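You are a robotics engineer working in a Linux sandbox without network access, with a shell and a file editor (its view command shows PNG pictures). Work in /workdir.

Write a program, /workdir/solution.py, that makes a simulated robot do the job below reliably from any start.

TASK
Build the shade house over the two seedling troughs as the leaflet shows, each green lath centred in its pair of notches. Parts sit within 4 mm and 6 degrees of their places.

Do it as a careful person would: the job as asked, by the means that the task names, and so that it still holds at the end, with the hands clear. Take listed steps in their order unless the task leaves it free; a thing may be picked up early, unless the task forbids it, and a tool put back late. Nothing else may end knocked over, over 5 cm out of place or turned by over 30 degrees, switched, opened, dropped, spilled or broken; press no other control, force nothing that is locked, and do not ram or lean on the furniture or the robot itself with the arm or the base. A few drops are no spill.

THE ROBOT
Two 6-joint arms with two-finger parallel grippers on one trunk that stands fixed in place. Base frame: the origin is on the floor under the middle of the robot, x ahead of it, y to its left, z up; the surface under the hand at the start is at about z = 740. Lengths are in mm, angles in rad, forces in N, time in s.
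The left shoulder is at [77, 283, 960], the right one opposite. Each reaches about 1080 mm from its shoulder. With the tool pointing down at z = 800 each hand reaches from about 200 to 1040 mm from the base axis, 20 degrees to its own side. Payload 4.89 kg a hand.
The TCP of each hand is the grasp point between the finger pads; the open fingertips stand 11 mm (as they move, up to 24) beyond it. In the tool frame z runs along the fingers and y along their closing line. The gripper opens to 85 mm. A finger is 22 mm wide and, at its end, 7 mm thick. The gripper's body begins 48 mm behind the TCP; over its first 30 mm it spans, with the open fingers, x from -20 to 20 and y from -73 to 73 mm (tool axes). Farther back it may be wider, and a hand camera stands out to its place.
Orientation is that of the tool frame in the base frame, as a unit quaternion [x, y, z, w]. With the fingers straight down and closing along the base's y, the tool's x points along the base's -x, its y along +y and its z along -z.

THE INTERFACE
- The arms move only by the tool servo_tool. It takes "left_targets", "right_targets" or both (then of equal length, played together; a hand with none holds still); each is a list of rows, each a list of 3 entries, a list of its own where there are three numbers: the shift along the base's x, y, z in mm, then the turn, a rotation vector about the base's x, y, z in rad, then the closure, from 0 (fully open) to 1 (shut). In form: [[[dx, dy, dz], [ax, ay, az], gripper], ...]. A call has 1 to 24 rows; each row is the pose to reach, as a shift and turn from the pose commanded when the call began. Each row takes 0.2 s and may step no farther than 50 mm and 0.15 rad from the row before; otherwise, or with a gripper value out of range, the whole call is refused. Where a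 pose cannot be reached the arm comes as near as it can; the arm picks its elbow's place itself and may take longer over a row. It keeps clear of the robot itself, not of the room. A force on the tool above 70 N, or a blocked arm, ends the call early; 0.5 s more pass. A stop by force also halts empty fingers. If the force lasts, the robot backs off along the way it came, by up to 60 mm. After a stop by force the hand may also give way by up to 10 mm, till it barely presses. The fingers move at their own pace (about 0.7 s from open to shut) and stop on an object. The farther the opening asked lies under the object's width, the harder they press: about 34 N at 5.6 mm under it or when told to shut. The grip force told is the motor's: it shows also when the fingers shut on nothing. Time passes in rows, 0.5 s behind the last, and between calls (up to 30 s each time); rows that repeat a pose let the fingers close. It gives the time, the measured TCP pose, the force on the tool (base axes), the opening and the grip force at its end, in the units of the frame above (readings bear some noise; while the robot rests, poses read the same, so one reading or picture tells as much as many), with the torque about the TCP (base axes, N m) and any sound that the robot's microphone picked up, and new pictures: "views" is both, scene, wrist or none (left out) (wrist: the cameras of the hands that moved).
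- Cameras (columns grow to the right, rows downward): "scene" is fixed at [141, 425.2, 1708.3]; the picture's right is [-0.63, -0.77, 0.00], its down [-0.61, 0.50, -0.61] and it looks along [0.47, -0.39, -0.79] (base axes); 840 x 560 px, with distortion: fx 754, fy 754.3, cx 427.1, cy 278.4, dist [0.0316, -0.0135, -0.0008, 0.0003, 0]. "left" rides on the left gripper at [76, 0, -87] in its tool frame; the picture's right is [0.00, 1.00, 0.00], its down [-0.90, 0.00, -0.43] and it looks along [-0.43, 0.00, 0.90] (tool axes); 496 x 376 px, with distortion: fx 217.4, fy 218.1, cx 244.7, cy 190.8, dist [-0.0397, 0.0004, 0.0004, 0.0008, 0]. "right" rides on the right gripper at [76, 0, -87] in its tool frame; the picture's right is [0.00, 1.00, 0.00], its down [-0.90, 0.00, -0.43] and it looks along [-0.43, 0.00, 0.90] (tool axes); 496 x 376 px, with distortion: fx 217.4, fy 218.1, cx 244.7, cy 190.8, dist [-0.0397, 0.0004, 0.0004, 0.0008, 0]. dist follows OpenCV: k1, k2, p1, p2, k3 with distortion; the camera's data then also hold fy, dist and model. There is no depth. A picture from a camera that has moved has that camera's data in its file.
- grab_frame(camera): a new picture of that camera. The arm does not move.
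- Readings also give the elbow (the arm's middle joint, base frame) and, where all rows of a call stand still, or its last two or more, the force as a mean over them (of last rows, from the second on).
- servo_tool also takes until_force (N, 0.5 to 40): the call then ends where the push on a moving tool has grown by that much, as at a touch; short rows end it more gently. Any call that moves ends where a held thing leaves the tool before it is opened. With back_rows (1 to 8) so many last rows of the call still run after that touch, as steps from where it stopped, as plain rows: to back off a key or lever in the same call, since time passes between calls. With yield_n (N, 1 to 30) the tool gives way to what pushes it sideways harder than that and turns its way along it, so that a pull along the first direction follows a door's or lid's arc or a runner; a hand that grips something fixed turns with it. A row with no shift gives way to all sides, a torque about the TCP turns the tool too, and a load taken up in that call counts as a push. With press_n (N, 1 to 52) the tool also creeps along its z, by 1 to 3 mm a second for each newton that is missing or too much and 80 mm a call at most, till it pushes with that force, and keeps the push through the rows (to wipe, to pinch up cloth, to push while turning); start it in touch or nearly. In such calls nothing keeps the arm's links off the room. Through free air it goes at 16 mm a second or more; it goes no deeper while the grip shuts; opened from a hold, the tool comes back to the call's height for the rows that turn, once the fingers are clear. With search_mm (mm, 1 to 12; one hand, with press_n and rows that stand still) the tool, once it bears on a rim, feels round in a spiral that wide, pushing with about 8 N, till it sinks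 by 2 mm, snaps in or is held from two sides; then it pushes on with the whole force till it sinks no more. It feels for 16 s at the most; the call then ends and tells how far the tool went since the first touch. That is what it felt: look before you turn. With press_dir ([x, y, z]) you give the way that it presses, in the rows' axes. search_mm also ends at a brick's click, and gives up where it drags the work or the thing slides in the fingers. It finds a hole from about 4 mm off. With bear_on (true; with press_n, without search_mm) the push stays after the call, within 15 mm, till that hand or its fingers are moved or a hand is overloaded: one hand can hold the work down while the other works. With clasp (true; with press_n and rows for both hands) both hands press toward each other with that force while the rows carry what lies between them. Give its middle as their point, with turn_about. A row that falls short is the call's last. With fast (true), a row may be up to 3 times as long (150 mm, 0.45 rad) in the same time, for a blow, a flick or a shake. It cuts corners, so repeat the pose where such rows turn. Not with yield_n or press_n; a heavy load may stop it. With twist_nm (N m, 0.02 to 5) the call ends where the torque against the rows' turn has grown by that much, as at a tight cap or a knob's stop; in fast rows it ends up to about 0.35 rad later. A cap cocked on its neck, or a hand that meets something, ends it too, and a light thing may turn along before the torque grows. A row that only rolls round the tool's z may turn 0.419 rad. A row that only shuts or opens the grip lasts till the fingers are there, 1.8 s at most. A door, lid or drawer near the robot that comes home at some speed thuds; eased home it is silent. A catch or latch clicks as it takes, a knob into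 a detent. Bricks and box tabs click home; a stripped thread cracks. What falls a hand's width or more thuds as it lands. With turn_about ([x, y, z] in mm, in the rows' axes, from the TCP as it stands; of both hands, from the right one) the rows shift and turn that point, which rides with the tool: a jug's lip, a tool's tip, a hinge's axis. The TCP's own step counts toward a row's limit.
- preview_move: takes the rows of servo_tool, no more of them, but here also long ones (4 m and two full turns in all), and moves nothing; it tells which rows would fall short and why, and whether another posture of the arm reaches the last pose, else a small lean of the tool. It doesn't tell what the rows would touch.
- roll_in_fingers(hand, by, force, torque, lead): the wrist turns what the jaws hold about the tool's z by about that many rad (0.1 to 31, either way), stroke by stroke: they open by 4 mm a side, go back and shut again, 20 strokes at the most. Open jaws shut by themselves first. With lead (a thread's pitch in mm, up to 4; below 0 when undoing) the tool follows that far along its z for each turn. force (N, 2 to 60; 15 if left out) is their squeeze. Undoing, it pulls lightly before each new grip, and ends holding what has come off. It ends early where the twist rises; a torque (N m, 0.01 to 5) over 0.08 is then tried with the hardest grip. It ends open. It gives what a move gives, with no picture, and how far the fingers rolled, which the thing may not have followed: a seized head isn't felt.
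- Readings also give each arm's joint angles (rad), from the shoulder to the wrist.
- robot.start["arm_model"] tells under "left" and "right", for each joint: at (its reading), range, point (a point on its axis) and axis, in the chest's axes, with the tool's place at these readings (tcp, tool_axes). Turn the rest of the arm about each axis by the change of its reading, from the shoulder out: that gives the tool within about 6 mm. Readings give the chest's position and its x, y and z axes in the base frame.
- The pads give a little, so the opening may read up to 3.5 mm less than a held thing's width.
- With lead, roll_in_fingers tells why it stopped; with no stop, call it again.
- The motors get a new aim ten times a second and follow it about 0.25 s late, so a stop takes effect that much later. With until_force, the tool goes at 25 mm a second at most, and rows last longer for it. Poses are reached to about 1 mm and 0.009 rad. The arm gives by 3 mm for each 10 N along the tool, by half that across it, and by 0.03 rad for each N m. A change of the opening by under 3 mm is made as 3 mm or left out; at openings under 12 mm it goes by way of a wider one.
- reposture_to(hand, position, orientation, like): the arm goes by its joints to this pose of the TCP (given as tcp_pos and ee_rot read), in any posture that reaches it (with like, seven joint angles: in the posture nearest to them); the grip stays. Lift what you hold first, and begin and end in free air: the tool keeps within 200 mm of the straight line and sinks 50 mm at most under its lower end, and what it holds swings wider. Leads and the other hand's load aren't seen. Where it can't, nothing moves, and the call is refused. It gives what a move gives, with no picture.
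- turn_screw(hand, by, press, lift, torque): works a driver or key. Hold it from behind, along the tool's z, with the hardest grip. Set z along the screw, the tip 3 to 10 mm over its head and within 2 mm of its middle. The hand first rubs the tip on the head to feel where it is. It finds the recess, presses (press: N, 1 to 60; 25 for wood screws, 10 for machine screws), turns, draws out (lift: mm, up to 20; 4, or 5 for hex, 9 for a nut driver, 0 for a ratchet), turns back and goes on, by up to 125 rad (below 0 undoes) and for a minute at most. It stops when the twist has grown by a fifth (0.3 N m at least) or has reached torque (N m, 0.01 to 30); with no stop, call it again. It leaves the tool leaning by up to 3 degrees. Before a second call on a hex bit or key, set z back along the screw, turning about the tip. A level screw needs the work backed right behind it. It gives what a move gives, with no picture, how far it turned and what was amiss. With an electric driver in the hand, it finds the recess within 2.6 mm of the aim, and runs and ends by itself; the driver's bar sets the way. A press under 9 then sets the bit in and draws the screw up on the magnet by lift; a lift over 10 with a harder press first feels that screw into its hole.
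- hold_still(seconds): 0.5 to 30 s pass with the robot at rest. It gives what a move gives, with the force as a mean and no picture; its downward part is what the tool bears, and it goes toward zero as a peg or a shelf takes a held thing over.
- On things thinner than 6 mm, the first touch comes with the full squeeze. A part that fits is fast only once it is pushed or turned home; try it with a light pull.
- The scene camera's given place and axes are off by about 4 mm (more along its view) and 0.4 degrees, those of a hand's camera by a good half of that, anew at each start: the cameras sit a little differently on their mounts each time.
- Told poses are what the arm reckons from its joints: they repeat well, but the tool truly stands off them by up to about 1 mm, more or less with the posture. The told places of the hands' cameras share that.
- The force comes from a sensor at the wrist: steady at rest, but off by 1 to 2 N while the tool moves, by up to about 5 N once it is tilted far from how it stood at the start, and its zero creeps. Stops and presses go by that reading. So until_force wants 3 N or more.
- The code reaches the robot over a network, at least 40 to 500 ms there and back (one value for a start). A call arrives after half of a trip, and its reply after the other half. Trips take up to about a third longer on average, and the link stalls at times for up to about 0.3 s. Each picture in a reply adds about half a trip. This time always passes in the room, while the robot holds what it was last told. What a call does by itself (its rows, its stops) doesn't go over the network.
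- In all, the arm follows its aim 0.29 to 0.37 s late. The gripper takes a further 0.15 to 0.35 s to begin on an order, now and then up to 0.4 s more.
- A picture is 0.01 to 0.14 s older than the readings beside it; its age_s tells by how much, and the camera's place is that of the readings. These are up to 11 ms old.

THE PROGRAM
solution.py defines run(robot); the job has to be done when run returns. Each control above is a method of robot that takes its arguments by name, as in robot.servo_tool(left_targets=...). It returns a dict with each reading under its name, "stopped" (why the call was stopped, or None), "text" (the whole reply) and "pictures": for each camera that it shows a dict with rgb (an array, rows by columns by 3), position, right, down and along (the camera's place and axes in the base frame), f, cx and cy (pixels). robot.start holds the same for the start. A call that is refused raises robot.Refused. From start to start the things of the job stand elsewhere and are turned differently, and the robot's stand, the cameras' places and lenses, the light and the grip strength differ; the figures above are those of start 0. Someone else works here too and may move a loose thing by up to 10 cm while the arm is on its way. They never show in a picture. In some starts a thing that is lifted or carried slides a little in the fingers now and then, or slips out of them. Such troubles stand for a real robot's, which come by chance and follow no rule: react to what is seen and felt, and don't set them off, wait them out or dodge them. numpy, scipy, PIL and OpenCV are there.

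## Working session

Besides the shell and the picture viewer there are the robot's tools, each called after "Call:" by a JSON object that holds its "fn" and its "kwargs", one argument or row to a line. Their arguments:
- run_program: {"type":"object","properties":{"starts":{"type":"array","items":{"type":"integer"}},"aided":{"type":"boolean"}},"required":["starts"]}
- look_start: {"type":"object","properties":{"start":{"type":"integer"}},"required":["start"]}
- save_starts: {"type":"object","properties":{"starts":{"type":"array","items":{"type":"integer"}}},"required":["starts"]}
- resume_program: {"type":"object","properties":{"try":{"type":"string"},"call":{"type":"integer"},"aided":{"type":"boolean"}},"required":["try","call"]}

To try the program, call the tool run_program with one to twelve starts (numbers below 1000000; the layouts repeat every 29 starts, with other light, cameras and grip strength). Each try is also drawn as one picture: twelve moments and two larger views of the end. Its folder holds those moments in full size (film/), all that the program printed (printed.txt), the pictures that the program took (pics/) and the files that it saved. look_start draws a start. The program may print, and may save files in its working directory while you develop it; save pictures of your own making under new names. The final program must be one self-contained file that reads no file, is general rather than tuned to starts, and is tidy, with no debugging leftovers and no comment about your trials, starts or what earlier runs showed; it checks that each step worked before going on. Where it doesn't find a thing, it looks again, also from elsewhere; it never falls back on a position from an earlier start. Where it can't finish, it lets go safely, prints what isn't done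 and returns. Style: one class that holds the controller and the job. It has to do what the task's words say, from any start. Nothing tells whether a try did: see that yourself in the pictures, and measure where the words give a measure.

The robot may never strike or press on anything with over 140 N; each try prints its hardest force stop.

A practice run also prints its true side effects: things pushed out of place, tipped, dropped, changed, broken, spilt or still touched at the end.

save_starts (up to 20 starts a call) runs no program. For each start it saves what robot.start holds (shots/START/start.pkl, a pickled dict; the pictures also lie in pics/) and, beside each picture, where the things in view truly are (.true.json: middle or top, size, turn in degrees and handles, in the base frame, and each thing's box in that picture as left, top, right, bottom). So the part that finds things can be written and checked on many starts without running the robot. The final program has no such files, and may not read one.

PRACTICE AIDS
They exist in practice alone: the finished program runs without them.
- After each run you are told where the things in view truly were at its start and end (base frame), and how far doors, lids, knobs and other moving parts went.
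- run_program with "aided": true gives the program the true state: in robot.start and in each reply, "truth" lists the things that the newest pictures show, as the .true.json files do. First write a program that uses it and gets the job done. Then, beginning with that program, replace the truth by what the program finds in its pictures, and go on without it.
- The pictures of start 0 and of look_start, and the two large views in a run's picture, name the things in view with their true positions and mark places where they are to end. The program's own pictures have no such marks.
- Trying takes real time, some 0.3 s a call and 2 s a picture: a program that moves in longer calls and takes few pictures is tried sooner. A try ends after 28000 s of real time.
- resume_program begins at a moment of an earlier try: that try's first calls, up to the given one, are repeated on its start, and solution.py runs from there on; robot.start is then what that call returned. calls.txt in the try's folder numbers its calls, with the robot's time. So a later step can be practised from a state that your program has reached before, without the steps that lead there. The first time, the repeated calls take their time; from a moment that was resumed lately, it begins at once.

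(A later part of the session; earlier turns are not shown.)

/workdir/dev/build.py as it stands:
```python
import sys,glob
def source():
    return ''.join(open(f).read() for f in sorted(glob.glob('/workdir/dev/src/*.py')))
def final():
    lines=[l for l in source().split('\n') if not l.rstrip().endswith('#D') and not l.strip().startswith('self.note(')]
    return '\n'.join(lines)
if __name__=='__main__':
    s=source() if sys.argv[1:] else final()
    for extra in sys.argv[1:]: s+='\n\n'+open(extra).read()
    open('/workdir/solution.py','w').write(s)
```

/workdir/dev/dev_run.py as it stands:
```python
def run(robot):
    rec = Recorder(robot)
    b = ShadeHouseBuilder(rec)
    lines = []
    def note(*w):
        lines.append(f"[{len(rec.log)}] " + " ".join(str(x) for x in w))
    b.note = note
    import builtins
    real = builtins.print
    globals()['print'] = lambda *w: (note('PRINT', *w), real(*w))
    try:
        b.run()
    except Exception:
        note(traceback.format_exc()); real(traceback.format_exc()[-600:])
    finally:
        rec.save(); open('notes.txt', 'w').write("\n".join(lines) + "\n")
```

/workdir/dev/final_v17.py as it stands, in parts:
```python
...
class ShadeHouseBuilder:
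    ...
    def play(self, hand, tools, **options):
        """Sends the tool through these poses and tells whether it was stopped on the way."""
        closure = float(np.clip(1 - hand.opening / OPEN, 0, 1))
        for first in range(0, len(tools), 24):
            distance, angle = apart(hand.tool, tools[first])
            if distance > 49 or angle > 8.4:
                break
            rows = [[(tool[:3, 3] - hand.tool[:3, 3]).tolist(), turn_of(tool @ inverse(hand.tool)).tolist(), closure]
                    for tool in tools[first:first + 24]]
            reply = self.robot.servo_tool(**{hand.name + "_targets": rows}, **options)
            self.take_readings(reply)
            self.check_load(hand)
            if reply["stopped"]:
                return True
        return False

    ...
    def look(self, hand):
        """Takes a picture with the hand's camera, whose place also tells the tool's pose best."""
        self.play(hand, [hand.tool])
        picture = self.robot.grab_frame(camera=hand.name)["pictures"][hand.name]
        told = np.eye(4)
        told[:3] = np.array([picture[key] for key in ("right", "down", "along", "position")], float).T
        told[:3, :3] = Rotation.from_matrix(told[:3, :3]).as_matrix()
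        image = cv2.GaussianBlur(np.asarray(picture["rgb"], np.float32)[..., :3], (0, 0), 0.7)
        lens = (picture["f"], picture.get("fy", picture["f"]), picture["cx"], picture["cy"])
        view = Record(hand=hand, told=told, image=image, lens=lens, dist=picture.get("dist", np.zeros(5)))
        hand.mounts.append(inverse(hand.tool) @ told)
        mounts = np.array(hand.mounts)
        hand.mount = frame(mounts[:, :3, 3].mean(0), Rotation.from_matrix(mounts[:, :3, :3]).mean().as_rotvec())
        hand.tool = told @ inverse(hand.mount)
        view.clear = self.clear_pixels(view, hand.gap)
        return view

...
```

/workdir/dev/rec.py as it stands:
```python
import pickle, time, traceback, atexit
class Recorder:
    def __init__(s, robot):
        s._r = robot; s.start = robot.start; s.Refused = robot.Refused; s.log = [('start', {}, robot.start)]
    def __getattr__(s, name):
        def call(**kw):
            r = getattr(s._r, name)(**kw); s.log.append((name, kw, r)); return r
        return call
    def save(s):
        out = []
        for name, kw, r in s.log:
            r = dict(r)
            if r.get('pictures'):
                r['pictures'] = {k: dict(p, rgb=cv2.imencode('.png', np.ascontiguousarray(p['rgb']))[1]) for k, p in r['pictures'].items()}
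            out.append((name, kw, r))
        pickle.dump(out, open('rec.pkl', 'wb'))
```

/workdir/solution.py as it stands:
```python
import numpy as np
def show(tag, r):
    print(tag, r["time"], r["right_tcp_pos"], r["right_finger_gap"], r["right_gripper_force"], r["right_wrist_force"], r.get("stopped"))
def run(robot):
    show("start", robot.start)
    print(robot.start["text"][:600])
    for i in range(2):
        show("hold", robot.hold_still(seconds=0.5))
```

```bash
cd /workdir && python dev/build.py dev/rec.py dev/dev_run.py && cat dev/story.py | head -40 && sed -n 560,1030p dev/final_v17.py
```

```text
import sys,re
for run in sys.argv[1:]:
    out=[]
    for l in open(run+'/notes.txt'):
        m=re.match(r'\[(\d+)\]\s+(\w+)(.*)',l)
        if not m: out.append(l.strip()[:80]); continue
        n,w,rest=int(m[1]),m[2],m[3]; v=[float(x) for x in re.findall(r'-?\d+\.?\d*(?:e[-+]\d+)?',rest)]; t=rest.split()
        if w=='take': out.append(f"\n[{n}]T{t[0][:2]}{t[1][0].upper()}{t[2]}@{v[1]:.0f},{v[2]:.0f},{v[3]:.0f}")
        elif w=='found' and out: out.append(f"F{t[0][:2]}@{v[0]:.0f},{v[1]:.0f},{v[2]:.0f}"+(f"^{v[5]:.2f}" if .02<abs(v[5])<.999 else '')+(f"r{v[8]:.2f}" if v[8]<.99 and t[0]!='post' else ''))
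        elif w=='DROP': out.append('DROP')
        elif w=='felt' and abs(v[0])>1.9: out.append(f"f{v[0]}")
        elif w=='grip' and (v[0]<.6 or max(map(abs,v[2:]))>3): out.append(f"g{v[0]}({v[2]:.0f},{v[4]:.0f},{v[6]:.0f}d)")
        elif w=='misfit' and max(map(abs,v[:-1]))>2: out.append(f"m{max(map(abs,v[:-1]))}/{v[-1]}")
        elif w=='put': out.append(f"p{v[0]}")
        elif w in('PRINT','STOP','push') and 'slipped' not in rest and 'left the tool' not in rest: out.append(f'<{n}'+rest.replace('Setback: ','')[:44]+'>')
        elif w=='STOP': out.append('SLIP')
    lines=[l.strip() for l in ' '.join(out).split('\n') if l.strip()]
    print('==',run,'\n'+'\n'.join(l[:330] for l in lines if not re.fullmatch(r'\[\d+\]T\S+ p(0\.[6-9]\d?|1\.0)',l)))
                enter, leave = np.minimum(a, b).max(1), np.maximum(a, b).min(1)
                result |= (enter < leave) & (leave > 0) & (enter < 1 - 4 / length(rays))
        return result

    def trace(self, view, part, reach, others):
        """Looks across each visible edge of the part for the real edge, within reach mm."""
        eye = self.eye(view)[:3, 3]
        edge = self.edges_seen(part, eye)
        if not len(edge.point):
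            return None
        pixel = self.project(view, edge.point)
        slope = np.stack([self.project(view, edge.point + 0.1 * axis) - pixel for axis in np.eye(3)], -1) / 0.1
        along = unit(np.einsum("nij,nj->ni", slope, np.cross(edge.normal, edge.inward)))
        across = along[:, ::-1] * (1, -1)
        scale = np.einsum("ni,nij,nj->n", across, slope, edge.inward)
        across *= -np.sign(scale)[:, None]
        scale = np.abs(scale)
        keep = self.sample(view.clear, pixel[:, None] + across[:, None] * np.array([-2, 0, 2])[:, None]).min(1) > 0.9
        keep &= (scale * edge.width > 2.5) & ~self.hidden(eye, edge.point, others)
        if keep.sum() < 3:
            return None
        edge = Record(**{name: values[keep] for name, values in vars(edge).items()})
        pixel, slope, along, across, scale = (values[keep] for values in (pixel, slope, along, across, scale))

        span = np.clip(reach * view.lens[0] / length(edge.point - eye), 2.0, 16.0)
        steps = np.arange(-np.ceil(span.max()) - 5, np.ceil(span.max()) + 5.1, 0.5)
        line = pixel[:, None] + across[:, None] * steps[:, None]
        colours = sum(self.sample(view.image, line + shift * along[:, None]) for shift in (-1, 0, 1)) / 3
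        usable = (self.sample(view.clear, line) > 0.9) & (np.abs(steps) <= span[:, None])
        inside = pixel - across * np.minimum(0.45 * scale * edge.width, 3 + span)[:, None]
        strength, score = self.edge_scores(edge, colours, self.sample(view.image, inside[:, None])[:, 0], scale)
        peak = (strength >= np.roll(strength, 1, 1)) & (strength > np.roll(strength, -1, 1))
        score = score * peak * usable * (1 - 0.5 * (steps / span[:, None]) ** 2)
        rows, best = np.arange(len(pixel)), np.clip(score.argmax(1), 2, len(steps) - 3)
        before, at, after = (strength[rows, best + shift] for shift in (-2, 0, 2))
        offset = steps[best] + np.clip(0.5 * (before - after) / np.minimum(before - 2 * at + after, -1e-6), -0.5, 0.5)
        found = np.clip(score[rows, best] / 22, 0, 1) ** 2
        return Record(point=edge.point, offset=offset, span=span, found=found, weight=edge.weight,
                      gradient=np.einsum("ni,nij->nj", across, slope))

    @staticmethod
    def edge_scores(edge, colours, inside, scale):
        """How sharp, and how much like this face's border, each place on the search lines is."""
        change = np.roll(colours, -2, 1) - np.roll(colours, 2, 1)
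        if edge.ridge.any():
            rise = change.min(2) * (change.min(2) > 0) + change.max(2) * (change.max(2) < 0)
            half = np.clip(np.round(edge.ridge * scale), 3, 8).astype(int)[:, None]
            index = np.arange(rise.shape[1])
            up = np.take_along_axis(rise, (index - half) % len(index), 1)
            down = -np.take_along_axis(rise, (index + half) % len(index), 1)
            return up + down, 2 * np.sqrt(np.maximum(up, 0) * np.maximum(down, 0))
        own = np.zeros_like(inside)
        for face in np.unique(edge.face):
            own[edge.face == face] = np.median(inside[edge.face == face], 0)
        own = 0.6 * own + 0.4 * inside
        unlike = length(colours - own[:, None]) / (0.25 * length(own) + 20)[:, None]
        inner, outer = np.roll(unlike, 4, 1), np.roll(unlike, -4, 1)
        strength = length(change)
        return strength, strength * np.exp(-0.5 * inner ** 2) * (outer > 0.7 * inner)

    def fit(self, parts, views, sigma, reaches=(4, 2, 1, 1), axes=np.eye(3), calibrate=False):
        """Moves the parts, as one body, onto their edges in the views.

        sigma says how far the body may be off, in mm and degrees along these axes. With
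        calibrate, the mount of the views' camera is corrected too. Returns how many edge
        samples were visible, how many and what share of them were found, and a score.
        """
        sigma = np.r_[sigma[:3], np.radians(sigma[3:])]
        prior = 1 / np.r_[sigma, [3.0] * 3, [0.006] * 3] ** 2
        prior[6:] *= 1.0 if calibrate else 1e9
        total, others = np.zeros(12), self.things()
        result = Record(share=0.0, count=0.0, visible=0.0, score=0.0)
        for reach in reaches:
            centre = parts[0].pose[:3, 3]
            rows = []
            for view, part in itertools.product(views, parts):
                seen = self.trace(view, part, reach, [other for other in others if other is not part])
                if seen is not None:
                    eye, g = self.eye(view), seen.gradient
                    rows.append(np.c_[g @ axes, np.cross(seen.point - centre, g) @ axes, -g @ eye[:3, :3],
                                      -np.cross(seen.point - eye[:3, 3], g) @ eye[:3, :3],
                                      seen.offset, seen.span, seen.found, seen.weight])
            if not rows:
                return result
            rows = np.vstack(rows)
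            slopes, (offset, span, found, weight) = rows[:, :12], rows[:, 12:].T
            step = np.zeros(12)
            for shrink in (1.3, 1.0, 0.8, 0.6, 0.5):
                miss = offset - slopes @ step
                trust = weight * found / (1 + (miss / (0.5 * shrink * span)) ** 2) ** 2 / 0.7 ** 2
                normal = slopes.T @ (slopes * trust[:, None]) + np.diag(prior)
                step = np.linalg.solve(normal, slopes.T @ (trust * offset) - prior * total)
            total += step
            move = frame(centre + axes @ step[:3], axes @ step[3:6]) @ frame(-centre)
            for part in parts:
                part.pose = move @ part.pose
            if calibrate:
                views[0].hand.camera_fix = views[0].hand.camera_fix @ frame(step[6:9], step[9:])
            miss, sharp = np.abs(offset - slopes @ step), np.minimum(4 * found, 1)
            on_edge = (miss < 1.0) * sharp
            result.score = weight @ (1.5 * sharp * np.exp(-0.5 * (miss / 0.6) ** 2) - 0.5)
            result.share, result.count = np.average(on_edge, weights=weight ** 2), np.sum(on_edge * weight)
            result.visible = np.sum(weight)
        return result

    def refit(self, part, views, firm, loose, starts=(), axes=np.eye(3), bias=0.12):
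        """Fits the part where it is thought to be, unless it fits clearly better somewhere else.

        Tried are the given starts and shifts along the part's length. firm and loose are the
        sigmas for a part that has stayed and for one that has moved.
        """
        starts = [part.pose @ frame((shift, 0, 0)) for shift in range(-105, 106, 7)] + list(starts)
        best = self.fit([part], views, firm, (1.5, 1, 1), axes)
        best.score, pose, trials = best.score + bias * best.visible, part.pose, []
        for part.pose in starts:
            trials.append((self.fit([part], views, np.multiply(loose, 0.7), (4, 2, 1), axes).score, part.pose))
        for _, part.pose in sorted(trials, key=lambda trial: -trial[0])[:4]:
            found = [self.fit([part], views, loose, (1.5, 1), axes) for _ in range(2)][-1]
            if found.score > best.score:
                best, pose = found, part.pose
        part.pose = pose
        return best

    # ----------------------------------------------------------------- finding

    def things(self, kind=None):
        """The parts, or those of one kind, whose place is known."""
        return [part for part in self.parts if part.pose is not None and kind in (None, part.kind)]

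    @staticmethod
    def likeness(kind, view):
        """How much, from 0 to 1, each pixel has the kind's colour; the glossy posts are paler where bright."""
        red, green, blue = np.moveaxis(view.image + 10, -1, 0)
        redness, blueness, spread = COLOUR[kind]
        pale = np.clip((green - 140) / 650, 0, 0.19) * (kind == "post")
        too_red = np.log(red / green) - (redness - pale + float(view.hand.cast[0]))
        too_blue = np.log(blue / green) - (blueness + pale + float(view.hand.cast[1]))
        stray = np.where(red > 257, np.maximum(too_red, 0), too_red) ** 2 + too_blue ** 2
        light = {"board": (135 - green) / 25, "leaflet": (green - 135) / 30}.get(kind, (green - 45) / 30)
        return np.clip(1.4 * np.exp(-0.5 * stray / spread ** 2), 0, 1) * np.clip(light, 0, 1)

    def paint(self, view, shades, ground):
        """A picture in which each of the (part, shade) pairs covers the lower ones."""
        picture = np.full(view.clear.shape, ground, np.float32)
        corners = np.array(list(itertools.product((-1, 1), repeat=3)))
        for part, shade in sorted(shades, key=lambda pair: pair[0].pose[2, 3]):
            for pose, half, radius in self.solids(part):
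                pixels = self.project(view, carry(pose, corners * (half + radius + 1)))
                cv2.fillConvexPoly(picture, cv2.convexHull(np.round(pixels).astype(np.int32)), shade)
        return picture

    def colour_maps(self, kind, views, levels):
        """Plans of where the views show the kind's colour at these heights; known look-alikes count little."""
        known = [thing for thing in self.things() if thing is not self.board]
        alike = () if kind == "board" else (kind, LOOKALIKE.get(kind), "leaflet")
        shades = [(thing, 0.25 if thing.kind in alike else 1.0) for thing in known]
        colours = [self.likeness(kind, view) * self.paint(view, shades, 1.0) for view in views]
        grid = np.stack(np.meshgrid(np.arange(*TABLE_X, CELL), np.arange(*TABLE_Y, CELL), [0.0]), -1)[:, :, 0]
        for level in levels:
            points = grid + (*self.middle[:2], level)
            tall = [(thing, 0.0) for thing in known if thing.pose[2, 3] > level + 20 and thing is not self.leaflet]
            total, weights = 0.0, 0.0
            for view, colour in zip(views, colours):
                pixels = self.project(view, points)
                weight = self.sample(view.clear * self.paint(view, tall, 1.0), pixels)
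                weight = weight * (400 / length(points - self.eye(view)[:3, 3])) ** 4
                total += weight * self.sample(colour, pixels)
                weights += weight
            yield (total / (weights + 0.03)).astype(np.float32)

    def peaks(self, plan, half, contrast, yaws):
        """The scores and flat poses of the likeliest bright rectangles on the plan, the best first."""
        reach = int((np.hypot(*half) + 12) / CELL)
        u, v = np.meshgrid(*[np.arange(-reach, reach + 1) * CELL] * 2)
        best, best_yaw = np.zeros_like(plan), np.zeros_like(plan)
        for yaw in yaws:
            cos, sin = np.cos(np.radians(yaw)), np.sin(np.radians(yaw))
            along, across = cos * u + sin * v, cos * v - sin * u
            outside = np.maximum(np.abs(along) - half[0], np.abs(across) - half[1])
            inner = np.clip(0.5 - outside / CELL, 0, 1)
            weight, sides = CONTRASTS[contrast]
            rims = [(outside > 3) & (outside < 10) & (side * across >= 0) for side in sides]
            score = np.min([cv2.filter2D(plan, -1, inner / inner.sum() - weight * rim / rim.sum(), borderType=0)
                            for rim in rims], 0)
            best_yaw[score > best] = yaw
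            best = np.maximum(best, score)
        while best.max() > 0.2:
            row, column = np.unravel_index(best.argmax(), best.shape)
            place = self.middle[:2] + (TABLE_X[0] + column * CELL, TABLE_Y[0] + row * CELL)
            yield best[row, column], frame((*place, 0)) @ spin("z", best_yaw[row, column])
            cv2.ellipse(best, (int(column), int(row)), (int(half[0] / CELL) + 4, int(half[1] / CELL) + 4),
                        float(best_yaw[row, column]), 0, 360, 0, -1)

    def guesses(self, kind, views, rests, count, contrast="all round"):
        """Poses in which parts of this kind may lie on something of one of these heights."""
        x, y, z = np.array(SIZE[kind]) / 2
        if kind == "leaflet":
            foot = frame((0, -12, TABLE_Z)) @ spin("x", LEAFLET_LEAN) @ frame((0, y, 0))
            spots = self.peaks(*self.colour_maps(kind, views, rests), (x, 12), "in front", range(-135, -44, 3))
            return [spot @ foot for _, spot in itertools.islice(spots, count)]
        looks = {"trough": [(kind, (40, 9), z, (0,)), ("leaflet", (x, z), y, (94, -94, 180))],
                 "post": [(kind, (x - TENON, y), z, (0,))],
                 "beam": [(kind, (x, y), z, (0, 90, -90, 180))],
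                 "lath": [(kind, (x, y), z, (0, 90))]}.get(kind, [(kind, (x, y), z, (0,))])
        poses = []
        for colour, half, middle, rolls in looks:
            spots = [(score, raised(spot, rest + middle))
                     for rest, plan in zip(rests, self.colour_maps(colour, views, np.add(rests, 2 * middle)))
                     for score, spot in itertools.islice(self.peaks(plan, half, contrast, range(0, 180, 3)), count)]
            spots = sorted(spots, key=lambda spot: -spot[0])[:count + 2 * len(rests) - 2]
            poses += [spot @ spin("x", roll) for _, spot in spots for roll in rolls]
        return poses

    def sockets(self, kind):
        """The poses in which the house or the rack would hold a part of this kind."""
        seats = self.seats if self.floor.pose is not None else []
        poses = [self.seat_pose(seat) for seat in seats if seat.kind == kind and seat.part is None]
        if kind == "post" and self.rack.pose is not None:
            standing = frame((0, 0, (SIZE["rack"][2] + SIZE["post"][0]) / 2 - TENON)) @ spin("y", -90)
            poses += [self.rack.pose @ frame((along, 0, 0)) @ standing for along in RACK_HOLES]
        return poses

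    def shows_colour(self, part, views):
        """How much the views show the part's colour where it is thought to be; 1 if they can't tell."""
        if part.kind in ("board", "leaflet") or abs(part.pose[2, 0]) > 0.8:
            return 1.0
        x, _, z = np.array(SIZE[part.kind]) / 2
        reach = 32 if part.kind == "trough" else 0.75 * x
        points = carry(raised(part.pose, z), np.linspace((-reach, 0, 0), (reach, 0, 0), 15))
        others, shown = [thing for thing in self.things() if thing is not part], []
        colour = "leaflet" if part.kind == "trough" and self.lies_on(part) else part.kind
        for view in views:
            pixels = self.project(view, points)[:, None]
            free = (self.sample(view.clear, pixels)[:, 0] > 0.9) & ~self.hidden(self.eye(view)[:3, 3], points, others)
            shown.extend(self.sample(self.likeness(colour, view), pixels)[free, 0])
        return np.mean(shown) if len(shown) > 3 else 1.0

    def balance(self, hand, views):
        """Learns the colour cast of the hand's camera from how the floor's ends show."""
        places = itertools.product(range(-130, 131, 10), range(-80, 81, 10), [SIZE["floor"][2] / 2])
        points, colours = carry(self.floor.pose, np.array([place for place in places if abs(place[0]) > 95])), []
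        for view in views:
            pixels = self.project(view, points)[:, None]
            colours.extend(self.sample(view.image, pixels)[self.sample(view.clear, pixels) > 0.9])
        colours = np.array([colour + 10 for colour in colours if 60 < colour.max() < 245])
        if len(colours) > 20:
            hand.cast = np.median(np.log(colours[:, ::2] / colours[:, 1:2]), 0) - COLOUR["floor"][:2]

    def best_views(self, part, views, count):
        """The views that show the part best."""
        points = carry(part.pose, np.outer(np.linspace(-0.5, 0.5, 7), (SIZE[part.kind][0], 0, 0)))

        def shown(view):
            clear = self.sample(view.clear, self.project(view, points)[:, None])[:, 0]
            return np.sum(clear / length(points - self.eye(view)[:3, 3]))

        return sorted(views, key=shown, reverse=True)[:count]

    def judge(self, kind, pose, views, snug=False):
        """Fits a part of this kind from a guessed pose; its merit is 0 where the views don't bear it out.

        A snug part is one that a hole holds close to that pose.
        """
        trial = Record(kind=kind, pose=pose)
        views = self.best_views(trial, views, 5) if kind in SYMMETRIES else views
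        if snug:
            found = self.fit([trial], views, (1, 1, 0.7, 0.5, 0.5, 0.5), (3, 2, 1.5, 1))
        else:
            sigma = (10, 10, 4, 0.01, 0.01, 4) if kind in ("board", "rack", "floor") else (10, 10, 10, 12, 12, 6)
            found = self.fit([trial], views, sigma, (12, 8, 5, 3, 2, 1.5, 1))
            if kind in SYMMETRIES and found.share > 0.35 and self.shows_colour(trial, views) > 0.2:
                found = self.refit(trial, views, (1, 1, 1, 1, 1, 1), (5, 5, 5, 5, 5, 3))
        colour = self.shows_colour(trial, views)
        share, count = (0.8, 100) if kind == "floor" else (0.58, 30)
        sure = found.share > share and found.count > count and colour > 0.2
        trial.merit = sure * found.share * found.count ** 0.3 * (1.1 if snug else 1.0)
        return trial

    def missing(self, kind=None):
        return [part for part in self.parts if part.pose is None and kind in (None, part.kind)]

    def candidates(self, kind, views, guesses):
        """The fitted poses, the best first, that the views bear out and that lie clear of the known things."""
        trials = [(self.judge(kind, pose, views), None) for pose in guesses]
        trials += [(self.judge(kind, pose, views, snug), kind) for pose in self.sockets(kind) for snug in (True, False)]
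        for trial, rivals in sorted(trials, key=lambda pair: -pair[0].merit):
            if trial.merit and (kind not in SYMMETRIES or self.room_for(kind, [trial.pose], self.things(rivals)) > -8):
                yield self.settled(trial)

    def adopt(self, part, pose):
        part.pose, part.searches = pose, 0
        if part is self.floor:
            self.lay_out_seats()
        self.count_if_seated(part)

    def find(self, kind, views):
        """Looks in these views for the missing parts of a kind, lying flat; tells whether all are found."""
        missing, rest = self.missing(kind), TABLE_Z + BOARD * (kind not in ("board", "leaflet"))
        if missing and views:
            guesses = self.guesses(kind, views, [rest], len(missing) + 2)
            for part, pose in zip(missing, self.candidates(kind, views, guesses)):
                self.adopt(part, pose)
        return not self.missing(kind)

    @staticmethod
    def settled(part):
        """The part's pose, turned in itself so that z or x is up, and levelled if it nearly is."""
        pose = max((part.pose @ turn for turn in SYMMETRIES.get(part.kind, [np.eye(4)])),
                   key=lambda pose: pose[2, 2] + 2 * pose[2, 0] * (abs(pose[2, 0]) > 0.7))
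        axis = pose[:3, np.abs(pose[2, :3]).argmax()]
        lean = np.cross(axis * np.sign(axis[2]), UP)
        if part.kind != "leaflet" and length(lean) < 0.06 and (abs(pose[2, 0]) < 0.015 or abs(pose[2, 0]) > 0.9997):
            pose = frame(pose[:3, 3], lean) @ frame(-pose[:3, 3]) @ pose
        return pose

    def find_rack(self, views):
        """Finds the board, and on one of its two ends the rack."""
        if self.find("board", views) and self.rack.pose is None:
            places = [self.board.pose @ spin("z", turn) @ frame(RACK_ON_BOARD) for turn in (0, 180)]
            trial = max((self.judge("rack", place, views) for place in places), key=lambda trial: trial.merit)
            self.rack.pose = trial.pose if trial.merit else None

    def look_at(self, hand, point, distance, yaw=0.0, pitch=0.0):
        """A list with a picture of the point, taken from as near overhead as the arm can; empty if it can't."""
        for lean, further in itertools.product((0, 12, 24, 36), (0, 45)):
            outward = unit(np.cross(point - hand.base, UP)) * np.radians(lean)
            goal = frame(point, outward) @ tool_at((0, 0, 0), yaw, pitch) @ frame((-20, 0, -distance - further))
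            room = self.clearance(self.robot_spheres(hand, [goal], hand.opening), self.things())
            if room > MARGIN and self.posture(hand, goal).effort[0] < 3 and self.travel(hand, goal):
                return [self.look(hand)]
        return []

    def look_round(self, point, radius, distance, count=4):
        """Pictures from a ring of places over the point, by the hand that is out if it is near enough."""
        views = []
        for place in circle(point[:2], radius, count):
            for hand in sorted(self.hands.values(), key=lambda hand: 300 * hand.parked - hand.side * point[1]):
                hand.opening = OPEN if hand.tool[2, 3] > 950 else max(hand.opening, 30.0)
                taken = self.look_at(hand, np.append(place, point[2]), distance)
                views += taken
                if taken:
                    break
        return views

    def look_over(self, hand, shift=0.0):
        """Pictures from high above of the hand's half of the work."""
        places = ((-110, 330), (60, 300), (-60, 30))
        return sum((self.look_at(hand, self.middle + (x + shift, y * hand.side, 0), 325)
                    for x, y in places), [])

    def calibrate(self, hand, far_views):
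        """Learns how the camera really sits on the hand from pictures of the floor from all sides."""
        views, centre = [], self.floor.pose[:3, 3]
        for distance, yaw, pitch in ((165, 85, -15), (190, 0, 20), (150, -85, 0), (180, -160, 10)):
            views += self.look_at(hand, centre, distance, yaw * hand.side, pitch)
        self.fit([self.floor], views + far_views, (8, 8, 2, 0.01, 0.01, 2), (10, 6, 4, 2, 1, 1), calibrate=True)
        return views

    def survey(self):
        """Finds everything on the table."""
        for hand in self.hands.values():
            self.park(hand, blind=True)
        views = []
        for hand, x in itertools.product(self.hands.values(), (600, 750, 450)):
            if self.floor.pose is None:
                views += self.look_at(hand, np.array([x, 30 * hand.side, TABLE_Z]), 325)
                for hand.cast in CASTS:
                    if self.find("floor", views):
                        break
        if self.floor.pose is None:
            raise RuntimeError("the floor is not to be seen")
        self.middle[:2] = self.floor.pose[:2, 3]
        for hand in self.hands.values():
            for shift in (0, 90):
                if not shift or self.leaflet.pose is None:
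                    views += self.look_over(hand, shift)
                    self.balance(hand, [view for view in views if view.hand is hand])
                    self.find("leaflet", views)
            views += self.calibrate(hand, [view for view in views if view.hand is hand])
        self.leaflet.pose = None
        self.find("leaflet", views)
        self.find_rack(views)
        for kind in ("post", "trough", "beam", "lath"):
            self.find(kind, views)

    @staticmethod
    def lose(part):
        """Forgets where a part is, but not where it last was."""
        part.last_place, part.pose = part.pose[:3, 3], None
        if part.seat is not None:
            part.seat.part = part.seat = None

    def search(self, part):
        """Looks for a missing part round where it last was, then all over the table."""
        part.searches += 1
        centre, views = np.append(part.last_place[:2], TABLE_Z + 30), []
        for ring in ((60, 250, 4), (190, 250, 6), None):
            if ring:
                views += self.look_round(centre + (25 * (part.searches - 1), 0, 0), *ring)
            for hand in () if ring else self.hands.values():
                views += self.look_over(hand, -40) + self.look_over(hand, 130)
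            self.check_things(views)
            if part is self.board or part is self.rack:
                self.find_rack(views)
            elif part.kind not in SYMMETRIES:
                self.find(part.kind, views)
            elif views:
                self.home_in(part, views)
            if part.pose is not None:
                return

    def home_in(self, part, views):
        """Takes a closer look at what may be the part, and adopts it if that bears it out."""
        for contrast in ("all round", "each side"):
            guesses = self.guesses(part.kind, views, TABLE_Z + np.array(RESTS), 3, contrast)
            pose = next(self.candidates(part.kind, views, guesses), None)
            if pose is None:
                continue
            close = self.look_round(pose[:3, 3], 45, 160)
            views += close
            rolled = [pose @ spin("x", roll) for roll in range(0, 1 if part.kind == "post" else 360, 90)]
            for better in self.candidates(part.kind, close if len(close) > 2 else views, rolled):
                if apart(better, pose)[0] < 40:
                    part.strayed = True
                    self.adopt(part, better)
                    return

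    def count_if_seated(self, part):
        """Counts the part as built in if its ends, of a post the upper one, are where an empty seat wants them."""
        for seat in self.seats if self.floor.pose is not None else []:
            if seat.kind == part.kind and seat.part is None:
                goal = self.nearest_turn(seat.kind, self.seat_pose(seat), part.pose)
                ends, slant = np.outer((-0.4, 0.4), (SIZE[part.kind][0], 0, 0)), 4.5
                if part.kind == "post":
                    ends, slant = ends[carry(goal, ends)[:, 2].argmax(), None], 7.0
                misfit = length(carry(part.pose, ends) - carry(goal, ends)).max()
                if misfit < 2.6 and apart(part.pose, goal)[1] < slant:
                    part.seat, seat.part, part.strayed = seat, part, False
                    part.pose = goal if part.kind == "post" else part.pose

    def house(self):
        return [self.floor] + [seat.part for seat in self.seats if seat.part is not None]

    def covered(self, part):
        """Whether the part is in its seat and later parts have been built over it."""
        later = {"trough": "lath", "post": "beam", "beam": "lath"}.get(part.kind)
        return part.seat is not None and any(seat.kind == later and seat.part for seat in self.seats)

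    def check_things(self, views):
        """Follows the house and the parts in these views, and loses those that are gone."""
        if self.floor.pose is not None:
            found = self.fit(self.house(), views, (1.5, 1.5, 0.5, 0.01, 0.01, 0.3))
            if found.visible > 40 and found.share < 0.35:
                for part in self.house():
                    self.lose(part)
        held = [hand.load for hand in self.hands.values()]
        for part in self.things():
            if part.kind not in SYMMETRIES or any(part is load for load in held):
                continue
            before = part.pose
            if part.seat is None:
                found = self.fit([part], views, (2, 2, 0.2, 0.1, 0.1, 1), (5, 3, 1.5, 1))
            else:
                found = self.fit([part], views, (0.5, 0.5, 0.1, 0.05, 0.05, 0.1), (2, 1, 1))
            if found.visible > 25 and not self.covered(part):
                colour = self.shows_colour(part, views)
                if found.share < (0.3 if colour > 0.2 else 0.65):
                    self.lose(part)
                    continue
            if found.visible < 15 or found.share < 0.5 or (part.seat is not None and part.kind != "beam"):
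                part.pose = before
```

Call:
{"fn": "run_program", "kwargs": {
  "starts": [2023],
  "aided": true
}}

```text
start 2023: the program ran to its end; ended at 746 s after 366 calls; force stops 0; side effects: none; picture: runs/037_start2023/film.png
truly, at the start (base frame, mm): seedling trough middle [498.0, 271.0, 772.0], turned 95.0 degrees; seedling trough middle [593.0, 231.0, 772.0], turned 66.0 degrees; round post middle [675.0, 338.0, 825.0], turned -90.0 degrees; round post middle [675.0, 278.0, 825.0], turned -90.0 degrees; round post middle [675.0, 218.0, 825.0], turned -90.0 degrees; round post middle [675.0, 158.0, 825.0], turned -90.0 degrees; notched beam middle [499.0, -52.0, 761.0], turned -90.0 degrees; notched beam middle [446.0, -52.0, 761.0], turned -90.0 degrees; green lath middle [536.0, -229.0, 757.0], turned -83.0 degrees; green lath middle [595.0, -276.0, 757.0], turned -90.0 degrees; green lath middle [595.0, -320.0, 757.0], turned -90.0 degrees; green lath middle [595.0, -364.0, 757.0], turned -90.0 degrees; green lath middle [595.0, -408.0, 757.0], turned -90.0 degrees; green lath middle [604.0, -481.0, 757.0], turned 108.0 degrees; shade house floor middle [630.0, -52.0, 762.0], turned -90.0 degrees; black potting board middle [575.0, -52.0, 755.0], turned -90.0 degrees
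truly, at the end (base frame, mm): seedling trough middle [592.0, -52.0, 786.0], turned 90.0 degrees; seedling trough middle [668.0, -52.0, 786.0], turned -90.0 degrees; round post middle [560.0, -174.0, 827.0], turned -136.0 degrees; round post middle [700.0, -174.0, 827.0], turned -135.0 degrees; round post middle [560.0, 70.0, 827.0], turned -105.0 degrees; round post middle [700.0, 70.0, 827.0], turned -90.0 degrees; notched beam middle [560.0, -52.0, 891.0], turned -90.0 degrees; notched beam middle [700.0, -52.0, 891.0], turned -90.0 degrees; green lath middle [630.0, 41.0, 899.0], turned -90.0 degrees; green lath middle [629.0, 3.0, 899.0], turned -90.0 degrees; green lath middle [630.0, -34.0, 899.0], turned -90.0 degrees; green lath middle [629.0, -70.0, 899.0], turned -90.0 degrees; green lath middle [629.0, -107.0, 899.0], turned -90.0 degrees; green lath middle [629.0, -144.0, 899.0], turned 90.0 degrees
The shade house is built.
```

```bash
cd /workdir && head -40 runs/037_start2023/notes.txt | cut -c1-150; awk '{printf "%s:%s%s ", $1,$2,$4} END{print ""}' runs/034_start2023/calls.txt | sed 's/servo_tool/S/g; s/grab_frame/G/g' | cut -c1-1500; ls runs/034_start2023/pics | grep png | head -50 | tr '\n' ' '; cat runs/034_start2023/pics/$(ls runs/034_start2023/pics | grep json | sed -n 8p); sed -n 420,548p dev/final_v17.py
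```

```text
[9]   judge floor False 1.0 194 0.98 [631.6 -49.  761. ]
[9]   judge floor False 0.55 106 0.0 [525.3 -49.3 760.3]
[9]   judge floor False 0.42 43 0.69 [861.5 500.3 764.5]
[9] found floor [631.6 -49.  761. ] [-0.  1.  0.] [-0. -0.  1.]
[18] cast left 262 [ 0.01 -0.01]
[18]   judge leaflet False 0.96 42 1.0 [ 920.4 -104.5  872.9]
[18]   judge leaflet False 0.38 19 1.0 [917.5 116.2 875.6]
[18]   judge leaflet False 0.47 17 1.0 [ 921.6 -322.9  871.1]
[18] found leaflet [ 920.4 -104.5  872.9] [ 0. -1.  0.] [-0.87  0.    0.49]
[30] calibrated left 4 [630.93 -51.84 762.3 ]
[41] cast right 273 [-0.02  0.03]
[53] calibrated right 4 [629.47 -51.45 760.82]
[53]   judge leaflet False 0.74 89 1.0 [ 919.7 -108.3  875. ]
[53]   judge leaflet False 0.39 45 1.0 [921.6 110.2 874.7]
[53]   judge leaflet False 0.37 39 1.0 [ 918.7 -325.3  874.8]
[53] found leaflet [ 919.7 -108.3  875. ] [ 0. -1. -0.] [-0.87 -0.    0.5 ]
[53]   judge board False 0.63 881 1.0 [575.3 -52.4 744.2]
[53]   judge board False 0.46 399 1.0 [575.1 388.4 744.2]
[53]   judge board False 0.14 75 1.0 [768.5 213.5 744.9]
[53] found board [575.3 -52.4 744.2] [0. 1. 0.] [-0. -0.  1.]
[53]   judge rack False 0.37 85 0.08 [ 481.  -353.   753.6]
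[53]   judge rack False 0.68 271 0.51 [675.3 247.6 761.5]
[53]   judge post False 0.31 29 0.57 [ 457.8 -723.   756.2]
[53]   judge post False 0.26 33 0.61 [ 605.8 -723.9  763.2]
[53]   judge post False 0.21 23 0.67 [ 522.9 -720.6  767.1]
[53]   judge post False 0.41 21 0.84 [ 381.6 -676.4  761.8]
[53]   judge post False 0.25 14 0.61 [ 388.3 -722.1  752.3]
[53]   judge post False 0.21 31 0.36 [ 674.1 -716.6  758.4]
[53]   judge post True 0.16 35 1.0 [ 699.2 -172.6  825.5]
[53]   judge post False 0.23 50 1.0 [ 702.2 -173.1  828.2]
[53]   judge post True 0.17 38 1.0 [699.2  71.  826.5]
[53]   judge post False 0.29 60 1.0 [699.4  69.5 830.4]
[53]   judge post True 0.14 31 1.0 [ 559.7 -173.   825.4]
[53]   judge post False 0.43 51 1.0 [ 549.3 -179.4  719.7]
[53]   judge post True 0.18 33 1.0 [559.3  69.9 825.5]
[53]   judge post False 0.33 60 1.0 [558.7  76.2 824.8]
[53]   judge post True 0.84 159 1.0 [675.5 338.1 825.7]
[53]   judge post False 0.84 159 1.0 [675.5 338.2 825.6]
[53]   judge post True 0.81 176 1.0 [675.7 278.3 825.6]
[53]   judge post False 0.8 174 1.0 [675.8 278.5 825.5]
1:1.1S 2:3.4S 3:5.1S 4:7.2S 5:10.5S 6:11.8S 7:12.3G 8:15.2S 9:16.5S 10:17.0G 11:19.1S 12:20.4S 13:20.9G 14:23.8S 15:25.0S 16:25.5G 17:30.4S 18:31.7S 19:32.1G 20:37.1S 21:38.4S 22:38.8G 23:43.3S 24:44.7S 25:45.1G 26:49.2S 27:50.5S 28:51.0G 29:57.2S 30:58.9S 31:60.8S 32:62.1S 33:62.6G 34:64.8S 35:66.2S 36:66.6G 37:69.4S 38:70.6S 39:71.1G 40:75.6S 41:76.9S 42:77.3G 43:82.3S 44:83.6S 45:84.0G 46:88.9S 47:90.2S 48:90.6G 49:94.8S 50:96.1S 51:96.5G 52:132.7S 53:134.3S 54:137.7S 55:139.0S 56:141.2S 57:142.6S 58:143.1G 59:146.4S 60:148.5S 61:150.6S 62:152.7S 63:154.4S 64:156.4S 65:162.3S 66:163.7S 67:165.4S 68:166.7S 69:167.2G 70:169.5S 71:171.8S 72:173.8S 73:175.8S 74:177.1S 75:177.6G 76:181.3S 77:183.6S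 78:184.9S 79:185.4G 80:188.7S 81:190.6S 82:192.7S 83:194.9S 84:196.6S 85:197.9S 86:200.8S 87:202.1S 88:202.5G 89:204.8S 90:207.2S 91:209.4S 92:211.5S 93:212.8S 94:213.2G 95:216.6S 96:220.9S 97:222.3S 98:223.6S 99:224.1G 100:228.4S 101:230.5S 102:232.6S 103:234.7S 104:236.4S 105:238.4S 106:242.6S 107:244.3S 108:246.5S 109:247.0G 110:250.0S 111:251.3S 112:251.7G 113:255.1S 114:257.0S 115:258.7S 116:260.2S 117:261.5S 118:262.8S 119:263.3G 120:266.2S 121:267.5S 122:268.0G 123:271.0S 124:272.9S 125:275.7S 126:277.8S 127:279.9S 128:281.2S 129:281.6G 130:285.5S 131:287.4S 132:288.8S 133:289.2G 134:293.2S 135:295.3S 136:297.2S 137:299.3S 138:301.0S 139:302.8S 140:304.0S 141:304.5G 142:307.9S 143:309.1S 144:309.6G 145:312.5S 146:315.5S 147:317.6S 148:319.8S 149:321.1S 150:321.5G 151:325.0S 15
000_left.png 000_right.png 000_scene.png 009_left.png 013_left.png 016_left.png 020_left.png 024_left.png 028_left.png 032_left.png 036_left.png 042_right.png 046_right.png 050_right.png 054_right.png 058_right.png 062_right.png 066_right.png 075_left.png 088_left.png 095_left.png 100_left.png 110_left.png 117_left.png 123_left.png 135_left.png 138_left.png 146_left.png 149_left.png 157_left.png 162_left.png 171_left.png 174_left.png 181_left.png 185_left.png 196_left.png 200_left.png 207_left.png 212_left.png 220_left.png 224_left.png 230_left.png 236_left.png 245_left.png 252_left.png 256_left.png 266_left.png 272_left.png 279_right.png 289_right.png {"position": [619.6, -167.1, 990.3], "right": [-0.9966, 0.0831, -0.0037], "down": [0.0608, 0.7587, 0.6486], "along": [0.0567, 0.6461, -0.7612], "f": 217.4, "cx": 244.7, "cy": 190.8, "fy": 218.1, "dist": [-0.0397, 0.0004, 0.0004, 0.0008, 0], "model": "radial", "age_s": 0.108}        """Edge samples of a post as they show from this eye, in the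 post's frame."""
        tip, radius = np.array(SIZE["post"][:2]) / 2
        shoulder, axis, toward = tip - TENON, np.array([1.0, 0, 0]), unit(eye * (0, 1, 1))
        side, rows = np.cross(axis, toward), []
        flanks = [(x, radius) for x in np.linspace(4 - shoulder, shoulder - 4, 14)]
        flanks += [(end * (shoulder + x), TENON_RADIUS) for end in (-1, 1) for x in (4, 7, 10)]
        for (x, r), out in itertools.product(flanks, (side, -side)):
            rows.append(np.r_[x * axis + r * out, -out, toward, r, 0.6, 0, len(rows)])
        for end in (-1, 1):
            blunt = abs(eye[0] - end * tip) > length(eye[1:])
            point = (tip - CHAMFER, TENON_RADIUS) if blunt else (tip, TENON_RADIUS - CHAMFER)
            facing = end * eye[0] > tip
            arcs = [(shoulder, radius, 15, True), (shoulder, radius, 15, False), (*point, 20, not facing)]
            for x, r, step, near in arcs:
                for angle in np.radians(np.arange(-60, 61, step)):
                    out = (np.cos(angle) * toward + np.sin(angle) * side) * (1 if near else -1)
                    directions = (-end * axis, out, 10) if near else (-out, end * axis, 5)
                    rows.append(np.r_[end * x * axis + r * out, *directions, 1, 0, len(rows)])
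        rows = np.array(rows)
        ray = rows[:, None, :3] + unit(eye - rows[:, :3])[:, None] * np.arange(1, 50, 1.5)[:, None]
        thickness = np.where(np.abs(ray[..., 0]) < shoulder, radius, TENON_RADIUS) * (np.abs(ray[..., 0]) < tip - 1)
        return rows[np.all(length(ray[..., 1:]) > 0.85 * thickness, 1)]

    def edges_seen(self, part, eye):
        """The part's edge samples that face this eye, in the base frame."""
        local = carry(inverse(part.pose), eye)
        if part.kind == "post":
            rows = self.post_outline(local)
        else:
            rows = self.outlines[part.kind].copy()
            upward = rows[:, 6:9] @ part.pose[2, :3]
            rows[:, 10] *= np.where(upward > 0.6, 1.0, 0.25)
            facing = np.sum(unit(local - rows[:, :3]) * rows[:, 6:9], 1) > 0.15
            rows = rows[facing & ((part.kind != "trough") | (upward > upward.max() - 1e-6))]
        turn = part.pose[:3, :3].T
        return Record(point=carry(part.pose, rows[:, :3]), inward=rows[:, 3:6] @ turn, normal=rows[:, 6:9] @ turn,
                      width=rows[:, 9], weight=rows[:, 10], ridge=rows[:, 11], face=rows[:, 12])

    @staticmethod
    def tip_reach(gap):
        """How far the fingertips stand beyond the TCP at this opening."""
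        return np.sqrt(57.5 ** 2 - (gap / 2 - 5.65) ** 2) - 33.1

    def hand_spheres(self, gap):
        """Spheres (x, y, z, radius in the tool frame) that cover the gripper and its camera."""
        gap = round(gap)
        if gap not in self.hand_shapes:
            y, tip = gap / 2, self.tip_reach(gap)
            finger = [(x, y + 3.3, z, 3.3) for x in (-7.7, -2.6, 2.6, 7.7) for z in np.linspace(tip - 3.3, tip - 35, 8)]
            finger += [(x, y + out, tip - 0.5, 0.5) for x in (-10.5, 10.5) for out in (0.5, 6)]
            finger += [(x, y + 10, z, 3.7) for x in (-4, 0, 4) for z in np.linspace(tip - 9.5, tip - 35, 7)]
            knuckle, hub = np.array([y + 7.5, tip - 44.5]), np.array([y + 26, tip - 51])
            elbow = np.array([62.5, -87.5 + 1.5 * (tip - 11)])
            for a, b, half in ((knuckle, hub, 7), (hub, elbow, 7.5), (knuckle, (13, -77), 12), (elbow, (35, -83), 4)):
                finger += [(x, *place, 7.0) for x in (-half, 0, half) for place in np.linspace(a, b, 8)]
            body = [(x, v, z, 12.0) for x in (-8, 8) for v in (-16, 0, 16) for z in (-61, -76)]
            body += [(0, 0, z, 39.0) for z in range(-115, -200, -20)] + [(0, v, -84, 18.0) for v in (-24, 24)]
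            body += [(x, v, -106, 12.0) for x, v in circle((0, 0), 26, 12)]
            body += [(-43, v, z, 14.0) for v in (-8, 8) for z in (-95, -113)]
            body += [(82, v, -99, 17.0) for v in (-9, 9)] + [(x, 0, -110 + 0.43 * (x - 62), 10.0) for x in (46, 62)]
            self.hand_shapes[gap] = np.vstack([finger, np.multiply(finger, (1, -1, 1, 1)), body])
        return self.hand_shapes[gap]

    @staticmethod
    def solids(part):
        """Rounded boxes (pose, half sizes, radius) that cover a part."""
        half = np.array(SIZE[part.kind]) / 2
        if part.kind == "post":
            return [(part.pose, half - (TENON + 3, 9, 9), 9.0), (part.pose, half - (5, 9, 9), 5.0)]
        if part.kind == "trough":
            return [(part.pose, half, 0.0), (part.pose @ frame((0, 0, half[2])), np.array([60.0, 0, 0]), PLANT_HEIGHT)]
        return [(part.pose, half, 0.0)]

    # ---------------------------------------------------------------- pictures

    def look(self, hand):
        """Takes a picture with the hand's camera, whose place also tells the tool's pose best."""
        self.play(hand, [hand.tool])
        picture = self.robot.grab_frame(camera=hand.name)["pictures"][hand.name]
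        told = np.eye(4)
        told[:3] = np.array([picture[key] for key in ("right", "down", "along", "position")], float).T
        told[:3, :3] = Rotation.from_matrix(told[:3, :3]).as_matrix()
        image = cv2.GaussianBlur(np.asarray(picture["rgb"], np.float32)[..., :3], (0, 0), 0.7)
        lens = (picture["f"], picture.get("fy", picture["f"]), picture["cx"], picture["cy"])
        view = Record(hand=hand, told=told, image=image, lens=lens, dist=picture.get("dist", np.zeros(5)))
        hand.mounts.append(inverse(hand.tool) @ told)
        mounts = np.array(hand.mounts)
        hand.mount = frame(mounts[:, :3, 3].mean(0), Rotation.from_matrix(mounts[:, :3, :3]).mean().as_rotvec())
        hand.tool = told @ inverse(hand.mount)
        view.clear = self.clear_pixels(view, hand.gap)
        return view

    @staticmethod
    def eye(view):
        return view.told @ view.hand.camera_fix

    def project(self, view, points):
        """Pixels of points in the base frame; points behind the camera land off the picture."""
        local = carry(inverse(self.eye(view)), points)
        x, y = np.clip(np.moveaxis(local[..., :2] / np.maximum(local[..., 2:], 1e-3), -1, 0), -2.2, 2.2)
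        k1, k2, p1, p2, k3 = view.dist
        r2 = x * x + y * y
        radial = 1 + r2 * (k1 + r2 * (k2 + r2 * k3))
        fx, fy, cx, cy = view.lens
        return np.stack([fx * (x * radial + 2 * p1 * x * y + p2 * (r2 + 2 * x * x)) + cx,
                         fy * (y * radial + 2 * p2 * x * y + p1 * (r2 + 2 * y * y)) + cy], -1)

    @staticmethod
    def sample(image, pixels):
        pixels = pixels.astype(np.float32)
        return cv2.remap(image, pixels[..., 0], pixels[..., 1], cv2.INTER_LINEAR)

    def clear_pixels(self, view, gap):
        """1 where the picture is not taken up by the hand's own gripper."""
        height, width = view.image.shape[:2]
        fx, fy, cx, cy = view.lens
        grid = np.stack(np.meshgrid(np.arange(0.5, width, 2), np.arange(0.5, height, 2)), -1)
        flat = cv2.undistortPoints(grid.reshape(-1, 1, 2), np.array([[fx, 0, cx], [0, fy, cy], [0, 0, 1]]),
                                   np.array(view.dist, float))[:, 0]
        rays = unit(np.c_[flat, np.ones(len(flat))]).astype(np.float32)
        spheres = self.hand_spheres(gap)
        spheres = spheres[spheres[:, 0] < 40]
        centres = carry(inverse(view.hand.mount @ view.hand.camera_fix), spheres[:, :3])
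        limit = np.sqrt(length(centres) ** 2 - (spheres[:, 3] + 1.0) ** 2)
        clear = ~np.any(rays @ centres.T.astype(np.float32) > limit, 1)
        clear = cv2.resize(clear.reshape(grid.shape[:2]).astype(np.float32), (width, height))
        clear = cv2.morphologyEx(clear, cv2.MORPH_OPEN, np.ones((7, 7), np.uint8))
        clear[:2] = clear[-2:] = clear[:, :2] = clear[:, -2:] = 0
        return clear
```

```bash
cd /workdir && cat dev/rec.py | head -60; ls dev; ls shots | head -50 | tr '\n' ' '
```

```text
import pickle, time, traceback, atexit
class Recorder:
    def __init__(s, robot):
        s._r = robot; s.start = robot.start; s.Refused = robot.Refused; s.log = [('start', {}, robot.start)]
    def __getattr__(s, name):
        def call(**kw):
            r = getattr(s._r, name)(**kw); s.log.append((name, kw, r)); return r
        return call
    def save(s):
        out = []
        for name, kw, r in s.log:
            r = dict(r)
            if r.get('pictures'):
                r['pictures'] = {k: dict(p, rgb=cv2.imencode('.png', np.ascontiguousarray(p['rgb']))[1]) for k, p in r['pictures'].items()}
            out.append((name, kw, r))
        pickle.dump(out, open('rec.pkl', 'wb'))
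base0.py
build.py
calls.py
col.py
crop.py
dev_run.py
drag_run.py
drop_run.py
ed.py
events.py
final_v16.py
final_v17.py
layouts.py
m1.py
m2.py
m3.py
mkresume.py
pics.py
rec.py
replay.py
s202.pkl
sheet.py
sim.py
sim2.py
src
src_v11
src_v13
src_v14
src_v15
src_v16
src_v17
stats.py
story.py
survey_run.py
t1.py
t10.py
t11.py
t12.py
t13.py
t14.py
t15.py
t16.py
t17.py
t18.py
t19.py
t2.py
t20.py
t21.py
t22.py
t23.py
t24.py
t25.py
t26.py
t27.py
t28.py
t29.py
t3.py
t30.py
t31.py
t32.py
t4.py
t5.py
t6.py
t7.py
t8.py
t9.py
tr.py
until.py
util.py
vis0.py
0 1 10 1001 1002 1003 1004 1005 1006 1007 1008 1009 1010 1011 1012 1013 1014 1015 1016 1017 1018 1019 1020 11 12 13 14 15 16 17 18 19 2 20 202 21 22 23 24 25 26 27 28 29 3 30 31 4 5 6 
```

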